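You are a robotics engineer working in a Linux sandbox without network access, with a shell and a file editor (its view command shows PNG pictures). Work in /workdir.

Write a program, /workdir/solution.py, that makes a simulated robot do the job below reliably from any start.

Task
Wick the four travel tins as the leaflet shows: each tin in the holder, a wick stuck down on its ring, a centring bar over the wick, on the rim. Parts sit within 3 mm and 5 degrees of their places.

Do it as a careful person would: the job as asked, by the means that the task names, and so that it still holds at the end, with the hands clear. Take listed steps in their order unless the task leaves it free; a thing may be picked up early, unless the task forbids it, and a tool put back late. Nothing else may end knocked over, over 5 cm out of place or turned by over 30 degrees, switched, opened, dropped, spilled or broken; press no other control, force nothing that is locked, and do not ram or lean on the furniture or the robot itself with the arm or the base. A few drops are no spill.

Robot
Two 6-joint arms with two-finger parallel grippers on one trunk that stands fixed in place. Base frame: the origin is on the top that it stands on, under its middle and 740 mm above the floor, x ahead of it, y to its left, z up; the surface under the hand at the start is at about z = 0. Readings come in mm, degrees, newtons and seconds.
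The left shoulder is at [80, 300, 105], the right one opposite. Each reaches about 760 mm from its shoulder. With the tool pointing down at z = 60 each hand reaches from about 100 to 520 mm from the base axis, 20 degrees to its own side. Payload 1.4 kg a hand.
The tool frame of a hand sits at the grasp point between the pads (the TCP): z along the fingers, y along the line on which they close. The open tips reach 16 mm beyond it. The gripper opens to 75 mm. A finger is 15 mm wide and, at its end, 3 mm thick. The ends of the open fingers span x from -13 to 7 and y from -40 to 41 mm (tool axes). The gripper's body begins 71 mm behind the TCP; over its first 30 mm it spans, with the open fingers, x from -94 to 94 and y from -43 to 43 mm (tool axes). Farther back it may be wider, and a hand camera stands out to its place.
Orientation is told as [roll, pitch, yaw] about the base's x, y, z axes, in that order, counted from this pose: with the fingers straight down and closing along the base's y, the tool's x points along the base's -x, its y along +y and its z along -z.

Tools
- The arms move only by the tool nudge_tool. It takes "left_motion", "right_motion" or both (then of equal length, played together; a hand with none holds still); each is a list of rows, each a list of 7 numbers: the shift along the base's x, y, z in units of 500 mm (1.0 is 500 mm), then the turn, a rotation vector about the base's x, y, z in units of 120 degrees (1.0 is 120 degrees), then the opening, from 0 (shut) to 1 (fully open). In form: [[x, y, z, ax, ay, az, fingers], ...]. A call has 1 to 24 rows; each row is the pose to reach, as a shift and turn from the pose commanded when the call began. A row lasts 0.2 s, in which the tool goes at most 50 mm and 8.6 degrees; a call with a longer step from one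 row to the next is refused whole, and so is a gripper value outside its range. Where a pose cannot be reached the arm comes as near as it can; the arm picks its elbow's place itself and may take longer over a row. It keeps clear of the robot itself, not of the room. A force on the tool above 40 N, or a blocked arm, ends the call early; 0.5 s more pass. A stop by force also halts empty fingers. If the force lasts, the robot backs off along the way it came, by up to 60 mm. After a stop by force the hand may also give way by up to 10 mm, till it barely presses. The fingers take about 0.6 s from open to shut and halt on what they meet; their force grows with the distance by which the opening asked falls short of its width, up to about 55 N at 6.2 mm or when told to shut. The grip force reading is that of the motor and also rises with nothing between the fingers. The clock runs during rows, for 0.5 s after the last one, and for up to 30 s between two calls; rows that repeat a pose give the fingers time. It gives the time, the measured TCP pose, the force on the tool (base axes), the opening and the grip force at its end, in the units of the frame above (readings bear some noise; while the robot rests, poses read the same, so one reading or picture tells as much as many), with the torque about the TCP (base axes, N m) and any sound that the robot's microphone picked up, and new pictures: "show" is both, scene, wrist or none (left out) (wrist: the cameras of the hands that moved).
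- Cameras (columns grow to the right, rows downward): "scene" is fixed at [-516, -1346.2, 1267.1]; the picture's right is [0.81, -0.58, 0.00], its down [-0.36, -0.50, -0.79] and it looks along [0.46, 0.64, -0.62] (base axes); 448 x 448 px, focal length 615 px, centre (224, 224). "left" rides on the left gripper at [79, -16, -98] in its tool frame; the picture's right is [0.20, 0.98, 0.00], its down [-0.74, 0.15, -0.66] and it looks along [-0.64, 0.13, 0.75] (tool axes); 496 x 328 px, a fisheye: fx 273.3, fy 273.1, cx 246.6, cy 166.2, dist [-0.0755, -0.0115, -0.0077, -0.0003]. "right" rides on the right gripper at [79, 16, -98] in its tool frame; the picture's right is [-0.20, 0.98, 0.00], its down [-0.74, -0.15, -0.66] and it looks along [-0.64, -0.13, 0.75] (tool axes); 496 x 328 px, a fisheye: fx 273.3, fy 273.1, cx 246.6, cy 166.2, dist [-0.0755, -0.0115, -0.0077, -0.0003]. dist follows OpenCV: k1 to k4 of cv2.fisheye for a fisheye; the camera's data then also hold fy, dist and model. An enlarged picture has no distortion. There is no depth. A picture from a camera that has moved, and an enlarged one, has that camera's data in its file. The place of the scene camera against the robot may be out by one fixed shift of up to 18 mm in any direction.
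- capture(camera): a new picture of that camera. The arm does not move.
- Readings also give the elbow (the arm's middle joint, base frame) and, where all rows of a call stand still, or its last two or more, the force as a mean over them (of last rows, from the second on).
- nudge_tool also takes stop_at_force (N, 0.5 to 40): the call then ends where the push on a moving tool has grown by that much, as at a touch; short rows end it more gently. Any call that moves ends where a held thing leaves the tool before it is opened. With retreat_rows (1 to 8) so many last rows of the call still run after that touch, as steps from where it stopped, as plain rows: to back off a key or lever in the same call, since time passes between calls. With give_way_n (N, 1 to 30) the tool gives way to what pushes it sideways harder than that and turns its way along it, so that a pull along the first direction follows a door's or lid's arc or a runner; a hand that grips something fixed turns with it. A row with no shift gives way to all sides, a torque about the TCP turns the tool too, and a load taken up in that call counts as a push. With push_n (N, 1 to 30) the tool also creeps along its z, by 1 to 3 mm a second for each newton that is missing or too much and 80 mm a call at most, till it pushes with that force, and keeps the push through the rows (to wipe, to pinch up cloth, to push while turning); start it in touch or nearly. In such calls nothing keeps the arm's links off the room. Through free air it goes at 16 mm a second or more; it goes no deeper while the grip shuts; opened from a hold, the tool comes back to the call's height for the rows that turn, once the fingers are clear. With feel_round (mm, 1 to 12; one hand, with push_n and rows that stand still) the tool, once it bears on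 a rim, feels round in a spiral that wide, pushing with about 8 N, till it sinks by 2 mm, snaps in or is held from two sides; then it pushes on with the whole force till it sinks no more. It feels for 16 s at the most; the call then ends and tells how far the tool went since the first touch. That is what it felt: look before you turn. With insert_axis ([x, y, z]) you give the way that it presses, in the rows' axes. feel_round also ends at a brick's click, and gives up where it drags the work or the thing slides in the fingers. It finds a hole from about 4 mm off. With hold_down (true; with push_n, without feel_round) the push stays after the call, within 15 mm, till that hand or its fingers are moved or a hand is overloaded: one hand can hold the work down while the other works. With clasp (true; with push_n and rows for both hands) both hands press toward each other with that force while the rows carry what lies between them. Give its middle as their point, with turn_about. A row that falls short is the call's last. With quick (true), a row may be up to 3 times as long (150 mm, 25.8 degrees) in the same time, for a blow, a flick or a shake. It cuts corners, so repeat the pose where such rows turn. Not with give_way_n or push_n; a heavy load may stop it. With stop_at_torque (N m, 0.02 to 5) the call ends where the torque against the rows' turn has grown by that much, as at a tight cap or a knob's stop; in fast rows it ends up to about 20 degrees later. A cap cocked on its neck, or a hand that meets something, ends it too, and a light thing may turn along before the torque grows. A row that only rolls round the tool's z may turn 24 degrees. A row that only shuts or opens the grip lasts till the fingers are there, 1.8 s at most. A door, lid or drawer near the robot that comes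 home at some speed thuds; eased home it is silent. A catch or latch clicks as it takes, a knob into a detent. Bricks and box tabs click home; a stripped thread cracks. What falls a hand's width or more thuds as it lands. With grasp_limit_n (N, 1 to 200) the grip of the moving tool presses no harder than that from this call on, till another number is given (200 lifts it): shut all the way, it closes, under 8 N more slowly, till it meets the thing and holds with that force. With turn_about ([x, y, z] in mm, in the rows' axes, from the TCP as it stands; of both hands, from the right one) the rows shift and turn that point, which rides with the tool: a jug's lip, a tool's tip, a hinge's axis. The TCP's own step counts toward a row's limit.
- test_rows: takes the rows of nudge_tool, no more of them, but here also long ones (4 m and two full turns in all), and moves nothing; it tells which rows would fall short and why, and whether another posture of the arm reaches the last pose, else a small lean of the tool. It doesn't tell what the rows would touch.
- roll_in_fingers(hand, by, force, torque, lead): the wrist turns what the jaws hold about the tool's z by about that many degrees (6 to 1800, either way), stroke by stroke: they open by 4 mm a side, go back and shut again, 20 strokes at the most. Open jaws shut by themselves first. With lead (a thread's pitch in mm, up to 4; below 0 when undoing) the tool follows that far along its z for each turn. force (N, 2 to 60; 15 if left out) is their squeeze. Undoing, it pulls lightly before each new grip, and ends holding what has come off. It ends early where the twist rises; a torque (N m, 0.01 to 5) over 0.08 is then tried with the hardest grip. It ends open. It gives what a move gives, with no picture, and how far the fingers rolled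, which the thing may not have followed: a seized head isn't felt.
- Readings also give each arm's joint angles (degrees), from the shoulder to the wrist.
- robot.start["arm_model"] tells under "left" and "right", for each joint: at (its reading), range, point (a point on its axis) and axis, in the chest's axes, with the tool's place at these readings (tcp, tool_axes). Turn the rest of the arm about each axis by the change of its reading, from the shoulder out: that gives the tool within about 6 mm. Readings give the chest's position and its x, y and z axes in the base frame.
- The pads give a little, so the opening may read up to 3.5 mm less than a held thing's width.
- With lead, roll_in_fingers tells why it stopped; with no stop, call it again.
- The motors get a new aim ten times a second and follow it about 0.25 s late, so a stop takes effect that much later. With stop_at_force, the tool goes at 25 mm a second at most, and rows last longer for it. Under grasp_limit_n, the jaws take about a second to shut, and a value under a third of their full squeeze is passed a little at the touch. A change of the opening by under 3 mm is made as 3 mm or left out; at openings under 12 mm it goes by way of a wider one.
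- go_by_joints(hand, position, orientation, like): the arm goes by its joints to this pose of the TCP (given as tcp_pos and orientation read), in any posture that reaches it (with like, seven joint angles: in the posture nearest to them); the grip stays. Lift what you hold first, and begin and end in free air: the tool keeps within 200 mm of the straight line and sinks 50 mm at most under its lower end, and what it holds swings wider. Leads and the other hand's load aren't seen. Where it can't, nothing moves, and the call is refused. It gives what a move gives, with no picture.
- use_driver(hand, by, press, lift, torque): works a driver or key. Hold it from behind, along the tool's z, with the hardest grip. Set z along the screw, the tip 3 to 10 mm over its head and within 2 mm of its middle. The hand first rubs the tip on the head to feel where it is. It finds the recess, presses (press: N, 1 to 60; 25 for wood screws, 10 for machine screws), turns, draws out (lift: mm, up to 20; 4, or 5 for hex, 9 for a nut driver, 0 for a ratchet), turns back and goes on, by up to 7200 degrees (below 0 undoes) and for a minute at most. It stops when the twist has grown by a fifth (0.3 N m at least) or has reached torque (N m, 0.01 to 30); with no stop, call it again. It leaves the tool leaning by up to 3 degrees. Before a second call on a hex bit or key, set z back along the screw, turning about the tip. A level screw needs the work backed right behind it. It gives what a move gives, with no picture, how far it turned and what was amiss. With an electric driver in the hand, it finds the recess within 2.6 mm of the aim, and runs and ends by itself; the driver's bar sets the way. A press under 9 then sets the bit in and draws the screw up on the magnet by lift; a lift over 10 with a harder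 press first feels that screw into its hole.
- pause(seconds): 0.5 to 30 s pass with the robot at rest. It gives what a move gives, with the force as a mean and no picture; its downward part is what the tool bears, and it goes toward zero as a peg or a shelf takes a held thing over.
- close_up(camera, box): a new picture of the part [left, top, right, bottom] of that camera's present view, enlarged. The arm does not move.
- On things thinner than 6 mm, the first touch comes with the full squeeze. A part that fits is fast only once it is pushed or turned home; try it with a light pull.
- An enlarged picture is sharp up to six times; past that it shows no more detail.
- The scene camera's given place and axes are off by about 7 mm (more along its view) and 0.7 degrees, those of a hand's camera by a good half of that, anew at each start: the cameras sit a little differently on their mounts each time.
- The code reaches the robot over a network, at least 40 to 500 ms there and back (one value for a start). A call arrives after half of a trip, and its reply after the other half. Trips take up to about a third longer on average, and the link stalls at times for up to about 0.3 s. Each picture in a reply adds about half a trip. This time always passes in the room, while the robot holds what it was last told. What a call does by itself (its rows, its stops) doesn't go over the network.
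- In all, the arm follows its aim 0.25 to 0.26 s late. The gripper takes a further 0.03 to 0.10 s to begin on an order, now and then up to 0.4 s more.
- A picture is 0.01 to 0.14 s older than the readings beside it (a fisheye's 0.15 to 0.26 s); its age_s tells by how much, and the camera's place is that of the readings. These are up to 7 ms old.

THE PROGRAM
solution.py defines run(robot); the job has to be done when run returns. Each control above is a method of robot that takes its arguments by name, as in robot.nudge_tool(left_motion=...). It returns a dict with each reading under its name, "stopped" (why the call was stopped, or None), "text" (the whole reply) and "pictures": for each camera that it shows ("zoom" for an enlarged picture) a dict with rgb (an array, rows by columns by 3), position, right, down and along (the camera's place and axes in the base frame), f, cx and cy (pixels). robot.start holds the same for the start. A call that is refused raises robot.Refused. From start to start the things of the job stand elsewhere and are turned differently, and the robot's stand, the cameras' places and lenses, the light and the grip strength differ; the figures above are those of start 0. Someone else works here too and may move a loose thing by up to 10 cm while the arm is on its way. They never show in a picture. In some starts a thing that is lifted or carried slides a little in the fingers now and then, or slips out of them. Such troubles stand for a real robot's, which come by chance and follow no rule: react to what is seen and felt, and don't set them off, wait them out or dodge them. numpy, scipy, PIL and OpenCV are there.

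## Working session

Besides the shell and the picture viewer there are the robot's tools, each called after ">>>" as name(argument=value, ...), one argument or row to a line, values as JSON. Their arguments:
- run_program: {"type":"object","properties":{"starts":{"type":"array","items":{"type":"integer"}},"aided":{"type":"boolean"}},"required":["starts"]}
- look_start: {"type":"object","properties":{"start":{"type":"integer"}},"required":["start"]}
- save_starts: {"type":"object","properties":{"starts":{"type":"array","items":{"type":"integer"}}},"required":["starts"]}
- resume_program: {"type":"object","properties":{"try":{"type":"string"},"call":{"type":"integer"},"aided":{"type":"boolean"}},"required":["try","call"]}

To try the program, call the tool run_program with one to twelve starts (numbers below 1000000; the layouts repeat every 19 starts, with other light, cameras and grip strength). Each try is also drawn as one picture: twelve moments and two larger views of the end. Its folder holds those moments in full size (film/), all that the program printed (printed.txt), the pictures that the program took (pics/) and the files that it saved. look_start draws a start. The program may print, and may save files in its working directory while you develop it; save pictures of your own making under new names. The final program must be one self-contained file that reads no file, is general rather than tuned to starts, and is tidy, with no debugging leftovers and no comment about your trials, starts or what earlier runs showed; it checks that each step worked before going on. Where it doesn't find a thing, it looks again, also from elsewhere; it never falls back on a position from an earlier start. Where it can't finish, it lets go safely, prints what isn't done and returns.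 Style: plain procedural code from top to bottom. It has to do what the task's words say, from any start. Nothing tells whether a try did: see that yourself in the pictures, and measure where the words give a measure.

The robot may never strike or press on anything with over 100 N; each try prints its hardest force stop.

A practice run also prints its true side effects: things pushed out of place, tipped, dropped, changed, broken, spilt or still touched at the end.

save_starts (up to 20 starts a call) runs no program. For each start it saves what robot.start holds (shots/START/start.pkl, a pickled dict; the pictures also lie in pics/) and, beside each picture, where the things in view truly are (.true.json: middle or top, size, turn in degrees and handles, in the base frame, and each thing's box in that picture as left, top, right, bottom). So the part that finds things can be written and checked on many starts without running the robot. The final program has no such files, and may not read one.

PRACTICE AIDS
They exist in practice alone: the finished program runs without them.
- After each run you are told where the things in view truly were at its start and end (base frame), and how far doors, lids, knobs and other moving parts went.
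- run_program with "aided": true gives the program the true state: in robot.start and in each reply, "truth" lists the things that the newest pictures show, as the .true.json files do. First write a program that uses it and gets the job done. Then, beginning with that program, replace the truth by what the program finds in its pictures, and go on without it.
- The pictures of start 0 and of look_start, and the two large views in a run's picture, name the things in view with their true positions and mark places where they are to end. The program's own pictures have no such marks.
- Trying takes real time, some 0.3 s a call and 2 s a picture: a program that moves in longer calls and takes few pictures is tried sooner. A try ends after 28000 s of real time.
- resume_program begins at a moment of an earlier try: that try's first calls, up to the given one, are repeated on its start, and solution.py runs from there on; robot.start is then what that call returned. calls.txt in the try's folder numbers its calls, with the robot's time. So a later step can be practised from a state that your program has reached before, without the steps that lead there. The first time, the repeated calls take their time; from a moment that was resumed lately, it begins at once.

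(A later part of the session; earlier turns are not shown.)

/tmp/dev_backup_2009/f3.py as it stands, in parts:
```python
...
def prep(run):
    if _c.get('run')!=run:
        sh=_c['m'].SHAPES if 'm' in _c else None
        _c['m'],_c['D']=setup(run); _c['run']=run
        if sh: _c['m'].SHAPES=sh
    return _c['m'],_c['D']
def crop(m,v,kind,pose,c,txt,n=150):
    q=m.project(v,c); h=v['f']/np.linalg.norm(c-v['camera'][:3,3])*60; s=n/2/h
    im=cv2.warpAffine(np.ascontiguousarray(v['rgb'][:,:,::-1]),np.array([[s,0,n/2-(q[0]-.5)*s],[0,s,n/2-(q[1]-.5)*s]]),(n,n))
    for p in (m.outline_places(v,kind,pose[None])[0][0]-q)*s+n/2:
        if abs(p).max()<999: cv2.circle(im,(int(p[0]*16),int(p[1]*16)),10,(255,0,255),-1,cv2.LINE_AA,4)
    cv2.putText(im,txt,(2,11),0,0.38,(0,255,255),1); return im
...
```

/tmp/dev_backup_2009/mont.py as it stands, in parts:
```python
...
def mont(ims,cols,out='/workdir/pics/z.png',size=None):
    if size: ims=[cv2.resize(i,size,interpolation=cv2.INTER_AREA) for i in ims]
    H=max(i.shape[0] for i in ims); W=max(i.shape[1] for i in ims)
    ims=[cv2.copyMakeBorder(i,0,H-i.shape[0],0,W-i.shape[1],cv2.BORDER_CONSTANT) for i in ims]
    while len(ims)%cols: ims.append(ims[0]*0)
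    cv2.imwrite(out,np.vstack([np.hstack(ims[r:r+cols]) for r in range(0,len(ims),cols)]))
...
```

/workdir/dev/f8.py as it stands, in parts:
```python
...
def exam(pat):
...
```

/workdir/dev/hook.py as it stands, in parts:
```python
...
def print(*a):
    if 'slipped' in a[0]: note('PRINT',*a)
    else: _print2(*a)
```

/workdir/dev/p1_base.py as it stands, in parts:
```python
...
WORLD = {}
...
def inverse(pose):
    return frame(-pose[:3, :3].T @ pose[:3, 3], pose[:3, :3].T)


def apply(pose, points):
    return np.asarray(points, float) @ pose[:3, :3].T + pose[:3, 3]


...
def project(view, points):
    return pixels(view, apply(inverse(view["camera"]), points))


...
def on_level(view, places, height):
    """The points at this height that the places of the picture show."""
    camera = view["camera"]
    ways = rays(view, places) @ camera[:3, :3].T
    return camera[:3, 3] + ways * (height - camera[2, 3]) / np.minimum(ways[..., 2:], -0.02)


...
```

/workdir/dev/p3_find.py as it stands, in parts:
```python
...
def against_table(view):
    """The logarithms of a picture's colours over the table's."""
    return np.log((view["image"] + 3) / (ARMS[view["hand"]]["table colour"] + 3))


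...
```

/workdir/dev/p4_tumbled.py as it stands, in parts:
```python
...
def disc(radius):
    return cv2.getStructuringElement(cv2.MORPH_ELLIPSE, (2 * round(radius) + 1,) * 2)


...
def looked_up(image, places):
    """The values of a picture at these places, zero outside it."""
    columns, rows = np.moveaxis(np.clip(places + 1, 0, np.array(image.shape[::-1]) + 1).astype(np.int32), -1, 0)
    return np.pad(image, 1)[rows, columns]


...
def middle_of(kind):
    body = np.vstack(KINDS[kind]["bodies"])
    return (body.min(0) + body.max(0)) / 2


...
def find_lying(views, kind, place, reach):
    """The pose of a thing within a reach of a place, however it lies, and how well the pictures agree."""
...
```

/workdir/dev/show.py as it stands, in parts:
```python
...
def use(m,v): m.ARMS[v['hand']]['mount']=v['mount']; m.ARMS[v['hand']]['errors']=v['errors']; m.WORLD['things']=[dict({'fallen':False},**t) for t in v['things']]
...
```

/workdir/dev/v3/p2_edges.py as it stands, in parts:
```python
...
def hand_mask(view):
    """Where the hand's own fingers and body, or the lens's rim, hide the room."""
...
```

```bash
cd /workdir/dev; cat p2_edges.py p3_find.py; cat dbg.py; cat f8.py f3.py
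```

```text
# ---------------------------------------------------------------- fitting shapes to edges

# How an edge shows: colour weights, and whether it is a step down outwards or any step.
WOOD_EDGE = (0.8, 0.2, 0.0, "down")
HOLE_EDGE = (-0.8, -0.2, 0.0, "down")
RIM_EDGE = (0.0, 0.2, 0.8, "down")
LIGHT_EDGE = (0.33, 0.33, 0.33, "down")
DARK_EDGE = (-0.33, -0.33, -0.33, "down")
ORANGE_EDGE = (0.7, -0.9, 0.0, "down")
ANY_EDGE = (1.0, 1.0, 1.0, "any")


def circle(centre, radius, count, look_as):
    angle = (np.arange(count) + 0.5) * 2 * np.pi / count
    outward = np.c_[np.cos(angle), np.sin(angle), np.zeros(count)]
    return centre + radius * outward, np.cross([0, 0, 1], outward), look_as


def line(start, end, count, look_as):
    start, end = np.array(start, float), np.array(end, float)
    share = (np.arange(count)[:, None] + 0.5) / count
    return start + share * (end - start), np.tile(unit(end - start), (count, 1)), look_as


def rectangle(half_x, half_y, height, spacing, look_as):
    corners = np.array([[half_x, -half_y, height], [half_x, half_y, height], [-half_x, half_y, height], [-half_x, -half_y, height]])
    return [line(a, b, int(np.linalg.norm(b - a) / spacing), look_as) for a, b in zip(corners, np.roll(corners, -1, 0))]


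def only(edge, keep):
    return edge[0][keep], edge[1][keep], edge[2]


def outline_mask(view, bodies, grow=3):
    """Mask of the picture's parts that these convex sets of points cover."""
    mask = np.zeros(view["rgb"].shape[:2], np.uint8)
    for body in bodies:
        points = apply(inverse(view["camera"]), body)
        if points[:, 2].max() > 10:
            places = np.clip(pixels(view, points), -3000, 3000)
            cv2.fillConvexPoly(mask, cv2.convexHull(np.round(places - 0.5).astype(np.int32)), 1)
    return cv2.dilate(mask, np.ones((2 * grow + 1, 2 * grow + 1), np.uint8)) > 0


def cylinder(radius, low, high, count=16):
    return np.vstack([circle([0, 0, z], radius, count, None)[0] for z in (low, high)])


def hand_mask(view):
    """Where the hand's own fingers and body, or the lens's rim, hide the room."""
    hand = view["hand"]
    tool = view["camera"] @ inverse(ARMS[hand]["mount"])
    half = view["opening"] / 2
    sections = [(16, -3, 6.5, 3), (-4, -13, 7.5, 8), (-30, -30, 9, 21), (-52, -45, 10, 32), (-71, -58, 10, 32)]
    bodies = []
    for side in (-1, 1):
        rings = [[(x, side * (half + y), z) for x in (back, front) for y in (0, thick)] for z, back, front, thick in sections]
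        bodies += [apply(tool, a + b) for a, b in zip(rings, rings[1:])]
    bodies += [apply(tool, [(x, y, z) for x in (-60, 15) for y in (edge, edge + 20) for z in (-69, -95)]) for edge in range(-60, 60, 20)]
    mask = outline_mask(view, bodies, int(round(view["f"] / 130)))
    if view.get("model") == "fisheye":
        rows, columns = np.indices(mask.shape)
        mask |= np.hypot(columns - view["cx"], rows - view["cy"]) > 246
    return mask


def joined(edges):
    """The points, tangents and looks of all these edges."""
    looks = [edge[2] for edge in edges for _ in edge[0]]
    return np.vstack([edge[0] for edge in edges]), np.vstack([edge[1] for edge in edges]), looks


def edges_in_picture(view, points, tangents):
    """For edge points in the camera's frame, their places and the directions along and across the edge."""
    places = pixels(view, points)
    along = unit(pixels(view, points + 0.1 * tangents) - places)
    return places, along, along[..., ::-1] * [-1, 1]


def colours_at(image, places):
    return np.stack([sample(image[..., channel], places) for channel in range(3)], -1)


def edge_strength(steps, looks):
    """How well colour steps, in one row for each edge point, fit the edges' looks."""
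    weights, any_step = np.array([each[:3] for each in looks]), np.array([each[3] == "any" for each in looks])
    return np.where(any_step[:, None], np.linalg.norm(steps, axis=-1) / 1.7, (steps * weights[:, None]).sum(-1))


def rough_fits(view, edges, poses, blur):
    """How near the edges come to those of the blurred picture, at each of many poses in the camera's frame."""
    points, tangents, looks = joined(edges)
    turns = poses[:, :3, :3].transpose(0, 2, 1)
    places, _, outward = edges_in_picture(view, points @ turns + poses[:, None, :3, 3], tangents @ turns)
    image = cv2.GaussianBlur(view["image"], (0, 0), blur)
    steps = colours_at(image, places - blur * outward) - colours_at(image, places + blur * outward)
    return np.tanh(abs(edge_strength(steps.transpose(1, 0, 2), looks)) / (0.25 * image.mean())).mean(0)


def find_edges(view, points, tangents, looks, reach, hidden):
    """For each model point (in the camera's frame), the picture's edge nearest across it."""
    places, along, outward = edges_in_picture(view, points, tangents)
    offsets = np.arange(-reach - 2, reach + 2.01, 0.5)
    grid = places[:, None] + outward[:, None] * offsets[:, None]
    profile = sum(colours_at(view["image"], grid + k * along[:, None]) for k in (-1.2, 0, 1.2)) / 3
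    response = edge_strength(profile[:, 2:-6] - profile[:, 6:-2], looks)
    offsets = offsets[4:-4]
    peak = np.zeros(response.shape, bool)
    peak[:, 1:-1] = (response[:, 1:-1] >= response[:, :-2]) & (response[:, 1:-1] > response[:, 2:])
    peak &= sample(hidden.astype(np.uint8), grid[:, 4:-4]) == 0
    best = np.clip(np.where(peak, response * np.exp(-0.7 * (offsets / reach) ** 2), 0).argmax(1), 1, len(offsets) - 2)
    rows = np.arange(len(points))
    before, at, after = (response[rows, best + k] for k in (-1, 0, 1))
    offset = offsets[best] + 0.25 * np.clip((before - after) / np.minimum(before - 2 * at + after, -1e-6), -1, 1)
    visible = in_picture(view, places, 4) & (points[:, 2] > 10) & (sample(hidden.astype(np.uint8), places) == 0)
    found = visible & peak[rows, best] & (at > 2 + 0.04 * profile.mean((1, 2)))
    return places + outward * offset[:, None], outward, found, visible


def fit_shape(view, edges, placing, spread, reaches, hidden, start=None, noise=1.2):
    """Find the parameters with which placing(parameters) puts the edges, in the camera's frame, on those of the picture.

    spread is the parameters' covariance beforehand. Gives the parameters, the information that the picture adds,
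    the number of edge points that agree and their share of the visible ones."""
    points, tangents, looks = joined(edges)
    prior = np.linalg.inv(spread)
    values = np.zeros(len(prior)) if start is None else np.array(start, float)
    for reach in reaches:
        pose = placing(values)
        targets, outward, found, visible = find_edges(view, apply(pose, points), tangents @ pose[:3, :3].T, looks, reach, hidden)

        def misses(values):
            return ((pixels(view, apply(placing(values), points[found])) - targets[found]) * outward[found]).sum(1)

        rates = np.array([misses(values + step) - misses(values) for step in 0.01 * np.eye(len(values))]).T / 0.01
        for scale in (reach / 2, reach / 3, reach / 4, reach / 5):
            miss = misses(values)
            weight = 1 / (1 + (miss / max(scale, 0.5)) ** 2) ** 2 / noise ** 2
            information = rates.T @ (rates * weight[:, None])
            values = values - np.linalg.solve(information + prior, rates.T @ (weight * miss) + prior @ values)
    agree = int((np.abs(misses(values)) < max(0.8, 0.3 * view["f"] / np.linalg.norm(placing(values)[:3, 3]))).sum())
    return values, information, agree, agree / max(visible.sum(), 1)


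def pocket(index):
    """Middle of a pocket, on the table's level."""
    return apply(WORLD["holder"], [0, (index - 1.5) * POCKET_PITCH, 0])


def holder_edges():
    edges = rectangle(45, 195, HOLDER_TOP, 6, WOOD_EDGE)
    edges += [circle([32 * a, 182 * b, HOLDER_TOP + 0.3], 3.9, 8, ANY_EDGE) for a in (-1, 1) for b in (-1, 1)]
    for index in range(4):
        if not in_pocket(index):
            edges.append(circle([0, (index - 1.5) * POCKET_PITCH, HOLDER_TOP], POCKET_RADIUS, 40, HOLE_EDGE))
    return edges


def update_camera(view):
    view["camera"] = model_cameras(view["hand"], [view], ARMS[view["hand"]]["errors"])[0]


def learn_from(view, change, spread):
    """Learn the arm's errors from a view whose camera was found off by a change, with this covariance."""
    sighting = {"angles": view["angles"], "read": view["read"], "camera": nudged(view["camera"], change), "spread": spread}
    ARMS[view["hand"]]["views"].append(sighting)
    calibrate(view["hand"])
    update_camera(view)


def sight_holder(view):
    """Find the holder's edges in a view and learn from them. Gives its pose as seen from there, or None."""
    hand = view["hand"]
    update_camera(view)
    hidden = hand_mask(view) | outline_mask(view, [body for thing in WORLD["things"] for body in bodies_of(thing)])
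    rates = camera_rates(hand, [view])[1][0]
    spread = rates @ ARMS[hand]["spread"] @ rates.T + np.diag(VIEW_SCATTER ** 2)
    guess = view["camera"]

    def placing(change):
        return inverse(nudged(guess, change)) @ WORLD["holder"]

    doubt = view["f"] * (np.radians(np.sqrt(np.trace(spread[3:, 3:]))) + np.sqrt(np.trace(spread[:3, :3])) / 300)
    reaches = [reach for reach in (24, 16, 10) if reach < 3 * doubt] + [6, 4, 3, 2, 2]
    starts = np.random.default_rng(0).multivariate_normal(np.zeros(6), spread, int(min(doubt // 2, 14)))
    fits = [fit_shape(view, holder_edges(), placing, spread, reaches, hidden, start) for start in [None, *starts]]
    change, information, agree, share = max(fits, key=lambda fit: fit[2])
    if share < 0.65 or agree < (130 if doubt > 10 else 50):
        return None
    own_spread = np.linalg.inv(information + 1e-4 * np.eye(6))
    own_change = own_spread @ (information + np.linalg.inv(spread)) @ change
    learn_from(view, own_change, own_spread)
    return view["camera"] @ placing(change)


def find_fingertips(hand, views):
    """Where the open fingers' tips lie in the camera's frame, from the mean of several pictures."""
    view, mount = views[0], ARMS[hand]["nominal mount"]
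    mean = np.mean([each["rgb"] for each in views], 0).max(2).astype(np.float32)
    places = []
    for tip in apply(inverse(mount), fingertips()):
        corner = (pixels(view, tip) - [32, 28]).astype(int)
        patch = cv2.resize(mean[corner[1]:corner[1] + 72, corner[0]:corner[0] + 64], None, fx=6, fy=6, interpolation=cv2.INTER_CUBIC)
        threshold = np.percentile(patch, [8, 45]).mean()
        for _ in range(2):
            _, labels, stats, _ = cv2.connectedComponentsWithStats((patch < threshold).astype(np.uint8))
            rows, columns = np.nonzero(labels == 1 + stats[1:, 4].argmax())
            top = rows < rows.min() + 15
            x, y = int(columns[top].mean()), int(rows[top].mean())
            threshold = np.percentile(patch[max(0, y - 36):y + 48, max(0, x - 36):x + 36], [8, 65]).mean()
        places.append(corner + (np.array([columns[top].mean(), rows[top].mean()]) + 0.5) / 6)
    ways = rays(view, places)
    across = mount[:3, :3].T @ [0, 2 * FINGERTIP[1], 0]
    lengths, miss = np.linalg.lstsq(np.c_[-ways[0], ways[1]], across, rcond=None)[:2]
    tips = ways * lengths[:, None]
    if miss[0] < 1.5 ** 2 and np.linalg.norm(apply(mount, tips) - fingertips(), axis=1).max() < 20:
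        ARMS[hand]["tips"] = tips


# ---------------------------------------------------------------- finding things by colour

GREEN, GREY, WARM, REDNESS, LIGHT, SEEN = range(6)
TABLE_MIDDLE, TABLE_HALF = (300, 0), (440, 840)


def learn_table_colour(hand, views):
    colours = np.vstack([view["image"][~hand_mask(view)][::7] for view in views])
    green = (colours[:, 1] > 1.1 * colours[:, 0]) & (colours[:, 1] > colours[:, 2]) & (colours[:, 1] > 25)
    ARMS[hand]["table colour"] = np.median(colours[green], 0)


def against_table(view):
    """The logarithms of a picture's colours over the table's."""
    return np.log((view["image"] + 3) / (ARMS[view["hand"]]["table colour"] + 3))


def colour_classes(view):
    """Layers for the colours and the brightness, told against the table's, and for what the hand does not hide."""
    if "classes" not in view:
        logs = against_table(view)
        light = logs[..., 1]
        red, blue = logs[..., 0] - light, logs[..., 2] - light
        seen = ~hand_mask(view)
        lit = logs.max(-1) > -0.55
        grey = (red < 0.53) & (blue > -0.21)
        layers = [(red < 0.17) & (light > -1.0), (red >= 0.17) & grey & lit, (red >= 0.17) & ~grey & lit,
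                  np.clip(red, 0, 1) * lit, np.clip((light + 1) / 2.5, 0, 1), 1]
        view["classes"] = np.stack([layer * seen * 255 for layer in layers], -1).astype(np.uint8)
    return view["classes"]


def top_view(views, height, cell=2):
    """The places of a level grid, and the share of each colour that the views show there."""
    axes = [np.arange(centre - span, centre + span + 1, cell) for centre, span in zip(TABLE_MIDDLE, TABLE_HALF)]
    grid = np.stack(np.meshgrid(*axes, [height], indexing="ij"), -1)[:, :, 0].astype(np.float32)
    shares = np.zeros((*grid.shape[:2], 6), np.float32)
    for view in views:
        points = apply(inverse(view["camera"]), grid)
        places = (pixels(view, points) - 0.5).astype(np.float32)
        distance = np.linalg.norm(points, axis=-1)
        weight = (300 / distance) ** 5 * (points[..., 2] > 0.4 * distance)
        classes = colour_classes(view)
        shares += np.dstack([cv2.remap(classes[..., k:k + 3].copy(), places, None, cv2.INTER_LINEAR) for k in (0, 3)]) * weight[..., None] / 255
    return grid, shares / (shares[..., SEEN:] + 0.002)


def stencil(half_length, half_width, yaw, cell, round_ends=False):
    """A turned rectangle, or a disc, that sums to one."""
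    reach = int(np.hypot(half_length, half_width) / cell) + 1
    x, y = np.mgrid[-reach:reach + 1, -reach:reach + 1] * cell
    along, across = turn([0, 0, -yaw])[:2, :2] @ [x.ravel(), y.ravel()]
    inside = half_length - np.hypot(along, across) if round_ends else np.minimum(half_length - abs(along), half_width - abs(across))
    return np.clip(inside / cell + 0.5, 0, 1).reshape(x.shape).astype(np.float32)


def best_places(grid, scores, least, apart):
    """Poses at the peaks of score maps, one map for each yaw, the best first."""
    yaws = list(scores)
    stack = np.array([scores[yaw] for yaw in yaws])
    score, found = stack.max(0), []
    while score.max() > least and len(found) < 12:
        peak = np.unravel_index(score.argmax(), score.shape)
        found.append((float(score[peak]), frame([*grid[peak][:2], 0], turn([0, 0, yaws[stack[:, peak[0], peak[1]].argmax()]]))))
        score = np.where(np.linalg.norm(grid - grid[peak], axis=-1) < apart, 0, score)
    return found


def shape_means(shares, inside, outside, size, band, yaw, cell, round_ends=False):
    """At each place the mean of some layers within a shape, and of others in a band round it."""
    near, far = (stencil(size[0] + width, size[1] + width, yaw, cell, round_ends) for width in band)
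    kernels = stencil(*size, yaw, cell, round_ends), far - np.pad(near, (len(far) - len(near)) // 2)
    means = []
    for layers, kernel in zip((inside, outside), kernels):
        part, seen = (cv2.filter2D(shares[..., chosen].sum(-1), -1, kernel / kernel.sum(), borderType=cv2.BORDER_CONSTANT)
                      for chosen in (layers, [SEEN]))
        means.append(part / np.maximum(seen, 0.75))
    return np.array(means)


def spot_holder(views):
    grid, shares = top_view(views, HOLDER_TOP, cell=5)
    scores = {yaw: shape_means(shares, [GREY, WARM], [GREEN], (195, 45), (6, 26), yaw, 5).prod(0) for yaw in range(0, 180, 2)}
    return best_places(grid, scores, 0.5, 200)


def spot_tins(views):
    grid, shares = top_view(views, TIN_HEIGHT)
    score = shape_means(shares, [GREY], [GREEN, WARM], (27, 27), (4, 12), 0, 2, True).prod(0)
    return best_places(grid, {0: score}, 0.62, 50)


def spot_bars(views):
    grid, shares = top_view(views, 10)
    on_table = cv2.blur(shares[..., GREEN], (70, 70)) > 0.15
    scores = {}
    for yaw in range(0, 180, 6):
        bar, around = shape_means(shares, [REDNESS], [REDNESS], (34, 6), (5, 11), yaw, 2)
        scores[yaw] = (bar - around) * (bar > 0.5) * on_table
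    return best_places(grid, scores, 0.38, 45)


def spot_plate(views):
    grid, shares = top_view(views, PLATE_TOP, cell=4)
    scores = {yaw: shape_means(shares, [GREY, WARM], [GREEN], (98, 28), (4, 12), yaw, 4).prod(0) for yaw in range(0, 180, 3)}
    return best_places(grid, scores, 0.62, 150)


def spot_wicks(views):
    grid, shares = top_view(views, PLATE_TOP + 1)
    tab, around = shape_means(shares, [LIGHT], [LIGHT], (6, 6), (3, 8), 0, 2, True)
    on_plate = shape_means(shares, [GREY, WARM], [GREY, WARM], (6, 6), (3, 8), 0, 2, True).prod(0)
    on_plate *= (abs(apply(inverse(WORLD["plate"]), grid)[..., :2]) < (92, 22)).all(-1)
    return best_places(grid, {0: (around - tab) * 5 * on_plate ** 4}, 0.22, 25)


import pickle as _pk, traceback as _tb, time as _time
np.set_printoptions(suppress=True,linewidth=200,precision=1)
_LOG=[]; _NOTES=[]; _VIEWS=[]
_call=call
def call(name, **a):
    r=_call(name, **a)
    _LOG.append((name,a,{k:v for k,v in r.items() if k not in('pictures','arm_model')}))
    if r.get('stopped') and 'stop_at_force' not in a: note('STOPPED',r['stopped'])
    extra=[l for l in r['text'].split('\n') if not l.startswith(('left_','right_','chest','clock','stop')) and 'joints allow' not in l and l.strip()]
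    if extra and name=='nudge_tool': note('TEXT',extra)
    return r
_RECS=[]
def note(*a):
    if isinstance(a[-1],dict): _RECS.append(dict(a[-1],tag=a[0],args=a[1:-1],n=len(_LOG),v=len(_VIEWS)-1,truth=_LOG[-1][2].get('truth'))); a=a[:-1]
    _NOTES.append(f"{len(_LOG)} v{len(_VIEWS)-1} t{WORLD['now']['clock']:.0f} "+' '.join(f'{x:.2f}' if isinstance(x,float) else str(x) for x in a))
_as_view=as_view
def as_view(hand,picture):
    v=_as_view(hand,picture); v['n']=len(_LOG)
    d={k:x for k,x in v.items() if k!='image'}; d['mount']=ARMS[hand]['mount'].copy(); d['errors']=ARMS[hand]['errors'].copy(); d['things']=[dict(t) for t in WORLD['things']]
    d['rgb']=cv2.imencode('.png',v['rgb'])[1]
    _VIEWS.append(d)
    return v
_print=print
def print(*a): note('PRINT',*a); _print(len(_LOG),*a)
_run=run
def run(robot):
    t0=_time.process_time()
    try: _run(robot)
    except Exception: print(_tb.format_exc()[-700:])
    finally:
        _print('clock',WORLD['now']['clock'],'calls',len(_LOG),'views',len(_VIEWS),'cpu',round(_time.process_time()-t0))
        open('notes.txt','w').write('\n'.join(_NOTES)+'\n')
        _pk.dump(dict(log=_LOG,recs=_RECS,views=_VIEWS,arms={h:{k:v for k,v in a.items() if k!='views'} for h,a in ARMS.items()},world={k:v for k,v in WORLD.items() if k not in('robot','now')}),open('log.pkl','wb'))
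from show import *
import os
NM={'tin':'travel tin','wick':'tabbed wick','bar':'centring bar'}
def exam(pat):
    for r in sorted(glob.glob(f'../runs/{pat}*')):
        run=os.path.basename(r); D=pickle.load(open(r+'/log.pkl','rb')); H=D['world']['holder']
        hc=min([(320,-75),(220,125),(320,-275),(320,-175)],key=lambda c:np.linalg.norm(H[:2,3]-c)); R=H[:3,:3]*np.sign(H[0,0]); R[2,2]=1
        for rec in D['recs']:
            if rec['tag']!='examined': continue
            T=[t for n,a,q in D['log'][rec['n']-12:rec['n']] for t in q.get('truth') or [] if t['name']==NM[rec['kind']]]
            c=rec['pose'][:3,3]+rec['pose'][:3,2]*{'tin':18.8,'wick':45,'bar':11}[rec['kind']]
            T=[dict(t,mine=R@(np.array(t['centre'])-[*hc,0])+H[:3,3]) for t in T[::-1]]
            t=min(T,key=lambda t:np.linalg.norm(t['mine']-c)) if T else None
            yield run,dict(kind=rec['kind'],pose=rec['pose'],c=c,true=t,close=list(range(rec['v']-rec['count']+1,rec['v']+1)),score=rec['args'][1],n=rec['n'])
if __name__=='__main__':
    for run,r in exam(sys.argv[1]):
        t=r['true']; tilt=np.degrees(np.arccos(r['pose'][2,2]))
        print(f"{run[9:]}/{r['n']} {r['kind']} t{t['tilt']}>{tilt:.0f} d{np.linalg.norm(t['mine']-r['c']):.0f} s{r['score']:.0f}" if t else 'none',end=' | ')
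from show import *
import os
from multiprocessing import Pool
def cases(pat='020'):
    for r in sorted(glob.glob(f'../runs/{pat}*')):
        run=os.path.basename(r); D=pickle.load(open(r+'/log.pkl','rb'))
        for rec in D['recs']:
            if rec['tag']=='FELL' and rec['true']: rec.pop('truth'); yield run,rec
_c={}
def prep(run):
    if _c.get('run')!=run:
        sh=_c['m'].SHAPES if 'm' in _c else None
        _c['m'],_c['D']=setup(run); _c['run']=run
        if sh: _c['m'].SHAPES=sh
    return _c['m'],_c['D']
def crop(m,v,kind,pose,c,txt,n=150):
    q=m.project(v,c); h=v['f']/np.linalg.norm(c-v['camera'][:3,3])*60; s=n/2/h
    im=cv2.warpAffine(np.ascontiguousarray(v['rgb'][:,:,::-1]),np.array([[s,0,n/2-(q[0]-.5)*s],[0,s,n/2-(q[1]-.5)*s]]),(n,n))
    for p in (m.outline_places(v,kind,pose[None])[0][0]-q)*s+n/2:
        if abs(p).max()<999: cv2.circle(im,(int(p[0]*16),int(p[1]*16)),10,(255,0,255),-1,cv2.LINE_AA,4)
    cv2.putText(im,txt,(2,11),0,0.38,(0,255,255),1); return im
def one(a):
    run,rec=a; m,D=prep(run); t=rec['true']; kind=rec['kind']; close=MODE=='close'
    V=[D['views'][i] for i in rec['close' if close else 'views']]; use(m,V[0]); t0=time.time()
    p,s=m.find_lying(V,kind,t['mine']+[4,-3,0] if close else rec['place']*[1,1,0],25 if close else 150)
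    b=np.vstack(m.KINDS[kind]['bodies']); c=m.apply(p,(b.min(0)+b.max(0))/2); tilt=np.degrees(np.arccos(np.clip(p[2,2],-1,1)))
    d=np.linalg.norm(c-t['mine']); ok=d<8 and abs(tilt-t['tilt'])<12
    return ok,f"{run[-2:]}/{rec['views'][0]} {kind} t{t['tilt']}>{tilt:.0f} d{d:.0f} s{s:.2f}{'' if ok else ' BAD'}",[crop(m,v,kind,p,t['mine'],f"{run[-2:]}/{rec['views'][0]} {s:.2f}") for v in V],time.time()-t0
if __name__=='__main__':
    MODE=sys.argv[1]; C=[(r,c) for r,c in cases(sys.argv[3] if len(sys.argv)>3 else '020') if c['kind'] in sys.argv[2] and (MODE!='close' or c['close'])]
    with Pool(2) as P: R=P.map(one,C,chunksize=max(1,len(C)//4))
    print(' | '.join(r[1] for r in R)); print(sum(r[0] for r in R),'of',len(R),'time',np.median([r[3] for r in R]))
    ims=[i for r in R if not r[0] for i in r[2]][:64]
    if ims: mont(ims,8)
```

```bash
cd /workdir/dev; cat show.py sub.py f9.py f10.py hook.py rec.sh build.sh build_hook.sh; ls ../runs | tail -30; python3 f8.py 021; echo; python3 f8.py 022
```

```text
from off import *
def setup(run):
    m=load(); D=views('/workdir/runs/'+run); init(m,int(run.split('start')[1])); m.WORLD.update(D['world'])
    for h in m.HANDS: m.ARMS[h].update(D['arms'][h]); m.ARMS[h]['held']=None
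    return m,D
def use(m,v): m.ARMS[v['hand']]['mount']=v['mount']; m.ARMS[v['hand']]['errors']=v['errors']; m.WORLD['things']=[dict({'fallen':False},**t) for t in v['things']]
def edges(m,v,kind,p): return m.apply(p,np.vstack([e[0] for e in m.KINDS[kind]['edges'](m.apply(m.inverse(p),v['camera'][:3,3]))]))
if __name__=='__main__':
    ims=[]; cols=3
    for a in sys.argv[1:]:
        if 'start' in a: m,D=setup(a); continue
        if a[0]=='c': cols=int(a[1:]); continue
        v=D['views'][int(a.rstrip('r'))]; use(m,v); sc=400/v['rgb'].shape[1]; im=cv2.resize(v['rgb'][:,:,::-1],None,fx=sc,fy=sc,interpolation=cv2.INTER_AREA)
        if a[-1]!='r':
            for t in v['things']: dots(m,v,edges(m,v,t['kind'],t['pose'])[::2],im,sc)
        cv2.putText(im,a,(3,14),0,0.5,(0,255,255),1); ims.append(im)
    mont(ims,cols)
def sub(f,*pairs):
    s=open(f).read()
    for a,b in zip(pairs[::2],pairs[1::2]):
        assert s.count(a)==1,(f,a,s.count(a)); s=s.replace(a,b)
    open(f,'w').write(s)
def between(f,a,b,new):
    s=open(f).read(); i=s.index(a); j=s.index(b,i+1) if b else len(s); open(f,'w').write(s[:i]+new+s[j:])
from f8 import *
from f3 import crop,prep
ims=[]
for run,r in exam(sys.argv[1]):
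    if f"{run[9:]}/{r['n']}" in sys.argv[2:]:
        m,D=prep(run)
        for i in r['close']: v=D['views'][i]; use(m,v); ims.append(crop(m,v,r['kind'],r['pose'] if i%2 else m.shifted(r['pose'],[0,900,0]),r['c'],f"{run[9:]}/{r['n']}",160))
mont(ims,8)
from f8 import *
from f3 import crop,prep
FL='27/107 27/328 36/368 36/440 34/175'.split()
def feats(m,V,pose):
    rim=[];green=[];ring=[];step=[]
    for v in V:
        eye=m.apply(m.inverse(pose),v['camera'][:3,3]); sc=v['f']/np.linalg.norm(eye); seen=~m.hand_mask(v)
        L=np.log(v['image'].mean(-1)+10)
        th=cv2.dilate(cv2.morphologyEx(L,cv2.MORPH_TOPHAT,m.disc(max(2,0.9*sc))),m.disc(1.2*sc))
        bh=cv2.dilate(cv2.morphologyEx(L,cv2.MORPH_BLACKHAT,m.disc(max(2,1.5*sc))),m.disc(1.5*sc))
        P=m.circle([0,0,37.6],29,60,None)[0]; vis=(eye[2]>37.6)|(P[:,:2]@eye[:2]>29**2)
        q=m.project(v,m.apply(pose,P[vis])); rim+=list(m.looked_up(th,q)[m.looked_up(seen,q)])
        if eye[2]>37.6+0.15*np.linalg.norm(eye):
            q=m.project(v,m.apply(pose,np.vstack([m.circle([0,0,37.6],r,r,None)[0] for r in (6,14,22)])))
            lg=np.log((v['image']+3)/(m.ARMS[v['hand']]['table colour']+3)); green+=list(m.looked_up(lg[...,0]-lg[...,1],q)[m.looked_up(seen,q)])
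            R=m.circle([0,0,4],9.3,30,None)[0]; R=R[np.hypot(*m.seen_at(eye,R,37.6).T[:2])<27]
            if len(R): q=m.project(v,m.apply(pose,R)); ring+=list(m.looked_up(bh,q)[m.looked_up(seen,q)])
    f=lambda a:f'{np.median(a):5.2f}' if len(a)>5 else '  -  '
    return f'rim{f(rim)} red{f(green)} ring{f(ring)}'
for run,r in exam(sys.argv[1]):
    if r['kind']!='tin' or r['score']<45: continue
    m,D=prep(run); V=[D['views'][i] for i in r['close']]; use(m,V[0]); name=f"{run[9:]}/{r['n']}"
    F=m.frame([0,0,37.6],m.turn([180,0,0])); p=r['pose']@F if name in FL else r['pose']

    assert m.openness(V,p)>m.openness(V,p@F),name


# dev only: let things go in mid-carry
_rng=np.random.default_rng(); _DROP={'left':None,'chance':dict(tin=CH_TIN,wick=CH_WICK,bar=CH_BAR),'n':0}
_call2=call
def call(name, **a):
    hand='left' if 'left_motion' in a else 'right'
    if name=='nudge_tool' and _DROP['left'] is not None and ARMS[hand]['held']:
        rows=a[hand+'_motion']; k=_DROP['left']; _DROP['left']-=len(rows)
        if k<len(rows):
            _DROP['left']=None; _DROP['n']+=1; op=min(1,(WORLD['now'][hand+'_opening']+22)/75)
            if _rng.random()<0.5:
                ax=read_pose(hand)[:3,1]*_rng.choice([-1,1])+read_pose(hand)[:3,0]*_rng.uniform(-1,1); ax=unit(ax*[1,1,0])*8/120; b=np.array(rows[k])
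                rows=rows[:k+1]+[list(b+np.r_[0,0,min(j,3)*0.02,ax*j,0]) for j in range(1,7)]; k=len(rows); rows+=[rows[-1]]*3
            rows=[r if i<k else r[:6]+[op] for i,r in enumerate(rows[:k+3])]
            a[hand+'_motion']=rows; _call2(name,**a); note('DROP',ARMS[hand]['held']['kind'],k)
            _call2(name,**{hand+'_motion':[[0,0,0.08,0,0,0,op]]})
            return _call2(name,**{hand+'_motion':[[0]*7]*2})
    return _call2(name,**a)
_lift=lift
def lift(hand):
    t=ARMS[hand]['held']; _DROP['left']=None
    if _rng.random()<_DROP['chance'][t['kind']] and not t.get('dropped') and _DROP['n']<MAXDROPS: _DROP['left']=int(_rng.integers(3,20))
    _lift(hand)
_lower=lower
def lower(*a): _DROP['left']=None; return _lower(*a)
_put_in=put_in
def put_in(*a): _DROP['left']=None; return _put_in(*a)
_print2=print
def print(*a):
    if 'slipped' in a[0]: note('PRINT',*a)
    else: _print2(*a)
for r in "$@"; do echo "== $r"; grep -E "DROP|PRINT|sighted|examined|RIGHT|shift|reached|release|STOPPED" ../runs/$r/notes.txt | grep -v slipped | sed -E 's/array//g; s/ +/ /g; s/ t[0-9]+ / /' | cut -c1-135; done
cd /workdir/dev; cat p[0-9]_*.py dbg.py > ../solution.py; python3 -c "import ast;ast.parse(open('../solution.py').read())"; python3 -m pyflakes ../solution.py 2>/dev/null | grep -v redefinition
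cd /workdir/dev; (cat p[0-9]_*.py dbg.py; sed "s/CH_TIN/$1/;s/CH_WICK/$2/;s/CH_BAR/$3/;s/MAXDROPS/$4/" hook.py; [ -n "$5" ] && cat $5) > ../solution.py; python3 -c "import ast;ast.parse(open('../solution.py').read())"
019_start19
019_start21
019_start22
019_start24
019_start25
019_start26
019_start28
019_start30
020_start27
020_start29
020_start31
020_start33
020_start34
020_start35
020_start36
020_start37
021_start27
021_start29
021_start31
021_start33
021_start34
021_start36
022_start106
022_start107
022_start108
022_start109
022_start110
022_start111
022_start112
022_start113
27/107 tin t0>179 d1 s203 | 27/143 tin t90>90 d2 s115 | 27/180 tin t0>1 d1 s223 | 27/216 tin t90>90 d1 s164 | 27/249 tin t0>1 d3 s244 | 27/289 tin t180>180 d1 s168 | 27/328 tin t90>90 d4 s163 | none | 27/421 tin t90>90 d5 s140 | 27/454 tin t0>2 d2 s220 | 27/490 tin t0>1 d2 s240 | 27/573 tin t180>178 d1 s166 | 27/613 tin t90>88 d2 s122 | 27/646 tin t0>1 d1 s242 | 29/98 tin t26>26 d1 s164 | 29/132 tin t0>0 d3 s259 | 29/357 tin t0>1 d4 s222 | 29/401 tin t90>90 d1 s155 | 29/440 tin t0>1 d3 s227 | 29/472 tin t0>1 d2 s242 | 31/288 wick t75>73 d2 s88 | 31/334 wick t0>0 d3 s118 | 31/442 bar t0>1 d1 s225 | 31/500 bar t0>1 d2 s239 | 33/202 wick t76>76 d2 s69 | 33/242 wick t0>2 d2 s103 | 33/302 wick t0>0 d2 s87 | 33/340 wick t0>1 d2 s76 | 33/421 wick t0>2 d2 s90 | 33/547 bar t0>1 d2 s197 | 34/175 tin t0>180 d1 s217 | 34/211 tin t90>91 d1 s165 | 34/245 tin t0>1 d1 s236 | 34/277 tin t0>86 d40 s14 | 34/352 tin t90>90 d2 s152 | 34/389 tin t0>1 d4 s227 | 34/506 wick t52>52 d1 s108 | 34/554 wick t0>1 d2 s127 | 34/614 wick t0>1 d2 s125 | 36/96 tin t0>1 d1 s145 | 36/181 tin t19>19 d1 s153 | 36/224 tin t0>1 d3 s243 | 36/327 tin t180>178 d5 s176 | 36/368 tin t90>90 d2 s172 | 36/405 tin t180>179 d1 s198 | 36/440 tin t90>91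 d3 s156 | 36/479 tin t180>179 d1 s209 | 36/514 tin t0>1 d4 s225 | 36/625 bar t0>1 d1 s209 | 36/648 bar t0>1 d2 s193 | 
106/337 bar t90>92 d2 s200 | 107/130 tin t0>1 d3 s207 | 107/250 wick t52>54 d3 s107 | 107/288 wick t0>1 d3 s139 | 107/351 wick t52>52 d3 s88 | 107/386 wick t0>0 d7 s140 | 107/447 wick t29>88 d95 s58 | 107/509 bar t10>59 d111 s94 | 107/538 bar t10>58 d110 s89 | 107/564 bar t10>124 d116 s89 | 107/599 bar t10>58 d108 s87 | 107/628 bar t10>57 d108 s85 | 107/654 bar t10>59 d101 s83 | 107/763 wick t29>90 d58 s45 | 108/203 wick t0>96 d132 s70 | 108/233 wick t0>93 d129 s69 | 108/266 wick t0>94 d130 s66 | 108/293 wick t0>84 d121 s70 | 108/320 wick t0>85 d122 s73 | 108/345 wick t0>86 d122 s70 | 108/380 wick t90>90 d135 s72 | 108/407 wick t90>93 d136 s77 | 108/430 wick t96>95 d1 s106 | 108/476 wick t0>1 d3 s123 | 108/584 bar t180>176 d1 s231 | 108/621 bar t90>101 d1 s183 | 108/662 bar t0>3 d3 s155 | 108/712 bar t0>2 d2 s169 | 108/745 bar t0>1 d4 s154 | 108/808 bar t90>89 d3 s194 | 108/853 bar t0>1 d3 s209 | 109/273 wick t0>0 d1 s115 | 109/350 bar t0>1 d3 s226 | 109/408 bar t90>92 d1 s199 | 109/448 bar t0>2 d4 s224 | 109/480 bar t180>176 d1 s257 | 109/518 bar t90>90 d2 s220 | 109/558 bar t90>90 d2 s239 | 109/605 bar t0>1 d5 s236 | 109/643 bar t0>2 d3 s224 | 110/211 wick t81>79 d1 s98 | 110/247 wick t0>0 d3 s121 | 110/287 wick t0>1 d1 s87 | 110/515 bar t0>31 d121 s12 | 110/613 bar t90>88 d2 s230 | 110/655 bar t90>86 d4 s232 | 110/701 bar t0>1 d4 s233 | 111/309 bar t0>2 d3 s221 | 111/341 bar t0>2 d2 s231 | 111/377 bar t61>62 d2 s141 | 111/414 bar t0>1 d3 s231 | 111/448 bar t180>179 d1 s281 | 111/483 bar t90>92 d1 s229 | 111/532 bar t90>91 d2 s211 | 111/574 bar t0>0 d2 s222 | 111/630 bar t90>89 d1 s236 | 111/665 bar t90>92 d1 s221 | 111/711 bar t0>1 d1 s226 | 112/335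 bar t180>180 d2 s228 | 112/371 bar t90>86 d4 s173 | 112/410 bar t0>1 d3 s138 | 112/433 bar t0>3 d1 s210 | 112/469 bar t90>93 d4 s232 | 112/504 bar t90>94 d2 s191 | 112/547 bar t90>87 d2 s191 | 112/598 bar t0>4 d2 s206 | 112/631 bar t0>2 d2 s137 | 112/670 bar t0>1 d2 s191 | 112/707 bar t0>1 d2 s183 | 113/161 tin t0>1 d1 s224 | 113/270 wick t94>93 d1 s140 | 113/312 wick t0>1 d2 s129 | 113/403 bar t0>2 d1 s213 | 113/505 bar t5>5 d1 s207 | 113/540 bar t5>4 d1 s168 | 113/593 bar t90>92 d1 s217 | 113/630 bar t90>86 d3 s204 | 113/666 bar t0>6 d1 s202 | 
```

```bash
cd /workdir/dev; export OMP_NUM_THREADS=1 OPENBLAS_NUM_THREADS=1; cat > f11.py <<'EOF'
from f8 import *
from f3 import crop,prep
for pat in ('021','022'):
  for run,r in exam(pat):
    if r['kind'] not in sys.argv[1]: continue
    m,D=prep(run); V=[D['views'][i] for i in r['close']]; use(m,V[0]); name=f"{run[9:]}/{r['n']}"; t=r['true']
    d=np.linalg.norm(t['mine']-r['c']) if t else 999
    out=[]; th=[]
    for v in V:
        L=m.against_table(v); sc=v['f']/np.linalg.norm(r['c']-v['camera'][:3,3]); seen=~m.hand_mask(v)
        P=np.array([[0,0,z] for z in range(10,88,3)]) if r['kind']=='wick' else np.array([[x,0,7.5] for x in range(-32,33,3)])
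        q=m.project(v,m.apply(r['pose'],P)); ok=m.looked_up(seen,q)
        T=cv2.morphologyEx(L[...,2],cv2.MORPH_TOPHAT,m.disc(4*sc))
        if ok.sum()>3:
            out.append(np.median(np.c_[m.looked_up(L[...,0]-L[...,1],q),m.looked_up(L[...,2]-L[...,1],q),m.looked_up(L[...,1],q)][ok],0)); th.append(np.median(m.looked_up(T,q)[ok]))
    o=np.median(out,0)
    if r['kind']=='wick' or d>10 or np.random.rand()<0.3: print(name,r['kind'],'OK ' if d<10 else 'BAD',f"s{r['score']:.0f} r{o[0]:.2f} b{o[1]:.2f} g{o[2]:.2f}",np.round(th,2).tolist() if r['kind']=='wick' else '')
EOF
python3 f11.py wickbar | sort -k2,3
```

```text
107/509 bar BAD s94 r0.55 b-0.38 g0.09 
107/538 bar BAD s89 r0.52 b-0.37 g0.21 
107/564 bar BAD s89 r0.59 b-0.53 g-0.52 
107/599 bar BAD s87 r0.54 b-0.38 g0.18 
107/628 bar BAD s85 r0.53 b-0.38 g0.15 
107/654 bar BAD s83 r0.56 b-0.39 g0.07 
110/515 bar BAD s12 r0.55 b-0.34 g0.13 
108/745 bar OK  s154 r0.69 b-0.52 g0.25 
108/853 bar OK  s209 r0.76 b-0.65 g0.10 
109/350 bar OK  s226 r0.95 b-0.82 g-0.08 
109/480 bar OK  s257 r0.91 b-0.88 g-0.03 
110/655 bar OK  s232 r1.10 b-1.18 g-0.59 
111/309 bar OK  s221 r0.88 b-0.76 g0.08 
111/377 bar OK  s141 r1.06 b-1.00 g-0.32 
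111/532 bar OK  s211 r1.19 b-1.18 g-1.12 
112/371 bar OK  s173 r0.95 b-0.99 g-0.50 
112/410 bar OK  s138 r0.58 b-0.51 g0.13 
112/504 bar OK  s191 r0.88 b-0.87 g-0.32 
112/598 bar OK  s206 r0.72 b-0.65 g0.10 
113/505 bar OK  s207 r0.80 b-0.73 g0.06 
113/540 bar OK  s168 r0.86 b-0.76 g-0.05 
113/630 bar OK  s204 r1.14 b-0.89 g-1.18 
31/442 bar OK  s225 r0.86 b-0.84 g0.05 
36/648 bar OK  s193 r0.84 b-0.90 g-0.00 
107/447 wick BAD s58 r0.08 b-0.06 g-0.69 [0.0, 0.0, 0.029999999329447746, 0.019999999552965164]
107/763 wick BAD s45 r0.49 b-0.27 g0.04 [0.23999999463558197, 0.10999999940395355, 0.5099999904632568, 0.4300000071525574]
108/203 wick BAD s70 r0.02 b-0.18 g-1.51 [0.03999999910593033, 0.019999999552965164, 0.05999999865889549, 0.009999999776482582]
108/233 wick BAD s69 r0.05 b-0.22 g-1.72 [0.029999999329447746, 0.05999999865889549, 0.029999999329447746, 0.0]
108/266 wick BAD s66 r0.01 b-0.19 g-1.61 [0.019999999552965164, 0.07000000029802322, 0.09000000357627869, 0.009999999776482582]
108/293 wick BAD s70 r0.44 b-0.45 g-1.38 [0.17000000178813934, 0.07999999821186066, 0.25, 0.07000000029802322]
108/320 wick BAD s73 r0.62 b-0.55 g-0.71 [0.10999999940395355, 0.15000000596046448, 0.23000000417232513, 0.05999999865889549]
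108/345 wick BAD s70 r0.51 b-0.44 g-0.76 [0.029999999329447746, 0.18000000715255737, 0.10999999940395355, 0.14000000059604645]
108/380 wick BAD s72 r0.03 b-0.19 g-0.79 [0.019999999552965164, 0.019999999552965164, 0.0, 0.03999999910593033]
108/407 wick BAD s77 r0.02 b-0.16 g-0.86 [0.03999999910593033, 0.019999999552965164, 0.03999999910593033, 0.009999999776482582]
107/250 wick OK  s107 r0.28 b0.05 g0.63 [0.7300000190734863, 0.7400000095367432, 0.3199999928474426, 0.05999999865889549]
107/288 wick OK  s139 r0.30 b-0.09 g0.27 [0.07999999821186066, 0.009999999776482582, 0.6600000262260437, 0.4300000071525574]
107/351 wick OK  s88 r0.29 b0.04 g0.60 [0.5099999904632568, 0.4000000059604645, 0.33000001311302185, 0.3799999952316284]
107/386 wick OK  s140 r0.31 b-0.13 g0.07 [0.009999999776482582, 0.009999999776482582, 0.10999999940395355, 0.5600000023841858]
108/430 wick OK  s106 r0.28 b0.06 g0.62 [1.0299999713897705, 1.3600000143051147, 1.3300000429153442, 0.9399999976158142]
108/476 wick OK  s123 r0.29 b-0.08 g0.33 [0.25, 0.23000000417232513, 0.7900000214576721, 0.4000000059604645]
109/273 wick OK  s115 r0.36 b-0.12 g0.18 [0.27000001072883606, 0.18000000715255737, 0.10999999940395355, 0.17000000178813934]
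110/211 wick OK  s98 r0.31 b0.02 g0.58 [0.23000000417232513, 0.8899999856948853, 1.159999966621399, 0.8899999856948853]
110/247 wick OK  s121 r0.32 b-0.13 g0.17 [0.2800000011920929, 0.12999999523162842, 0.009999999776482582, 0.23999999463558197]
110/287 wick OK  s87 r0.35 b-0.12 g0.31 [0.3400000035762787, 0.10000000149011612, 0.6499999761581421, 0.25999999046325684]
113/270 wick OK  s140 r0.29 b0.04 g0.57 [1.0099999904632568, 1.2300000190734863, 1.2200000286102295, 1.090000033378601]
113/312 wick OK  s129 r0.33 b-0.10 g0.25 [0.38999998569488525, 0.03999999910593033, 0.4099999964237213, 0.25999999046325684]
31/288 wick OK  s88 r0.34 b-0.06 g0.37 [0.46000000834465027, 1.0099999904632568, 1.1200000047683716, 0.49000000953674316]
31/334 wick OK  s118 r0.32 b-0.10 g0.13 [0.41999998688697815, 0.15000000596046448, 0.029999999329447746, 0.0]
33/202 wick OK  s69 r0.32 b-0.01 g0.47 [0.23999999463558197, 1.0199999809265137, 1.2200000286102295, 1.4800000190734863]
33/242 wick OK  s103 r0.32 b-0.07 g0.38 [0.009999999776482582, 0.46000000834465027, 0.25, 0.5299999713897705]
33/302 wick OK  s87 r0.35 b-0.10 g0.34 [0.49000000953674316, 0.18000000715255737, 0.20999999344348907, 0.12999999523162842]
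33/340 wick OK  s76 r0.36 b-0.11 g0.27 [0.47999998927116394, 0.17000000178813934, 0.46000000834465027, 0.3199999928474426]
33/421 wick OK  s90 r0.32 b-0.08 g0.21 [0.11999999731779099, 0.6600000262260437, 0.4000000059604645, 0.03999999910593033]
34/506 wick OK  s108 r0.31 b-0.02 g0.47 [1.0, 0.5099999904632568, 0.4399999976158142, 0.38999998569488525]
34/554 wick OK  s127 r0.31 b-0.10 g0.30 [0.23999999463558197, 0.019999999552965164, 0.3400000035762787, 0.6200000047683716]
34/614 wick OK  s125 r0.30 b-0.04 g0.45 [0.009999999776482582, 0.6499999761581421, 0.8100000023841858, 0.6800000071525574]
```

```bash
cd /workdir/dev; export OMP_NUM_THREADS=1 OPENBLAS_NUM_THREADS=1; mkdir -p v4; cp p[0-9]_*.py v4/; cat > f12.py <<'EOF'
# re-run the wide and the close search of recorded recoveries
from f8 import *
from f3 import crop,prep
from multiprocessing import Pool
def one(a):
    run,r=a; m,D=prep(run); t=r['true']; kind=r['kind']; name=f"{run[9:]}/{r['n']}"
    if MODE=='close': V=[D['views'][i] for i in r['close']]; place=m.on_level(V[0],[V[0]['cx'],V[0]['cy']],15)*0+r['c']; reach=30
    else:
        i=r['close'][0]; I=[k for k in range(i-4,i) if D['views'][k].get('model')=='fisheye']
        if len(I)<2: return None
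        V=[D['views'][k] for k in I]; place=np.mean([m.apply(v['camera']@m.inverse(v['mount']),[-40,0,160]) for v in V],0); reach=150
    use(m,V[0]); m.WORLD['things']=[dict(x) for x in D['views'][r['close'][0]]['things']]
    p,s=m.find_lying(V,kind,place,reach)
    c=m.apply(p,m.middle_of(kind)); tilt=np.degrees(np.arccos(np.clip(p[2,2],-1,1))); d=np.linalg.norm(c-t['mine'])
    there=np.linalg.norm((t['mine']-place)[:2])<reach+10
    return d<(9 if MODE=='close' else 25),there,s,f"{name} {kind} t{t['tilt']}>{tilt:.0f} d{d:.0f} s{s:.0f}",kind,[crop(m,v,kind,p,t['mine'],name) for v in V]
if __name__=='__main__':
    MODE=sys.argv[1]; C=[(run,r) for pat in (sys.argv[3:] or ['021','022']) for run,r in exam(pat) if r['kind'] in sys.argv[2] and r['true']]
    with Pool(2) as P: R=[r for r in P.map(one,C,chunksize=max(1,len(C)//6)) if r]
    for kind in ('tin','wick','bar'):
        K=[r for r in R if r[4]==kind]
        if K: print(kind,'found',sorted(int(r[2]) for r in K if r[0]),'\n  absent',sorted(int(r[2]) for r in K if not r[0] and not r[1]),'\n  missed',[r[3] for r in K if not r[0] and r[1]])
    ims=[i for r in R if not r[0] and r[1] for i in r[5]][:48]
    if ims: mont(ims,8)
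EOF
time python3 f12.py wide wickbar
```

```text
wick found [35, 53, 61, 67, 71, 72, 78, 80, 82, 84, 84, 87, 87, 90, 91, 92, 92, 92, 98, 105, 107, 108] 
  absent [51, 54] 
  missed ['107/447 wick t29>98 d118 s44', '107/763 wick t29>88 d72 s33', '108/203 wick t0>97 d138 s28', '108/233 wick t0>75 d144 s35', '108/266 wick t0>87 d128 s37', '108/293 wick t0>77 d133 s39', '108/320 wick t0>83 d122 s52', '108/345 wick t0>85 d122 s49']
bar found [28, 40, 68, 89, 91, 91, 93, 97, 99, 100, 100, 105, 105, 108, 111, 111, 113, 114, 118, 118, 121, 121, 123, 131, 135, 137, 139, 141, 142, 144, 147, 148, 151, 153, 153, 156, 156, 158, 158, 159, 159, 160, 161, 164, 164, 171, 173, 176, 178, 178, 184, 204] 
  absent [] 
  missed ['107/509 bar t10>66 d98 s121', '107/538 bar t10>126 d108 s136', '107/564 bar t10>53 d103 s131', '107/599 bar t10>121 d107 s95', '107/628 bar t10>125 d113 s136', '107/654 bar t10>124 d113 s135', '110/515 bar t0>57 d112 s95']
real	4m0.024s
user	7m42.045s
sys	0m4.916s
```

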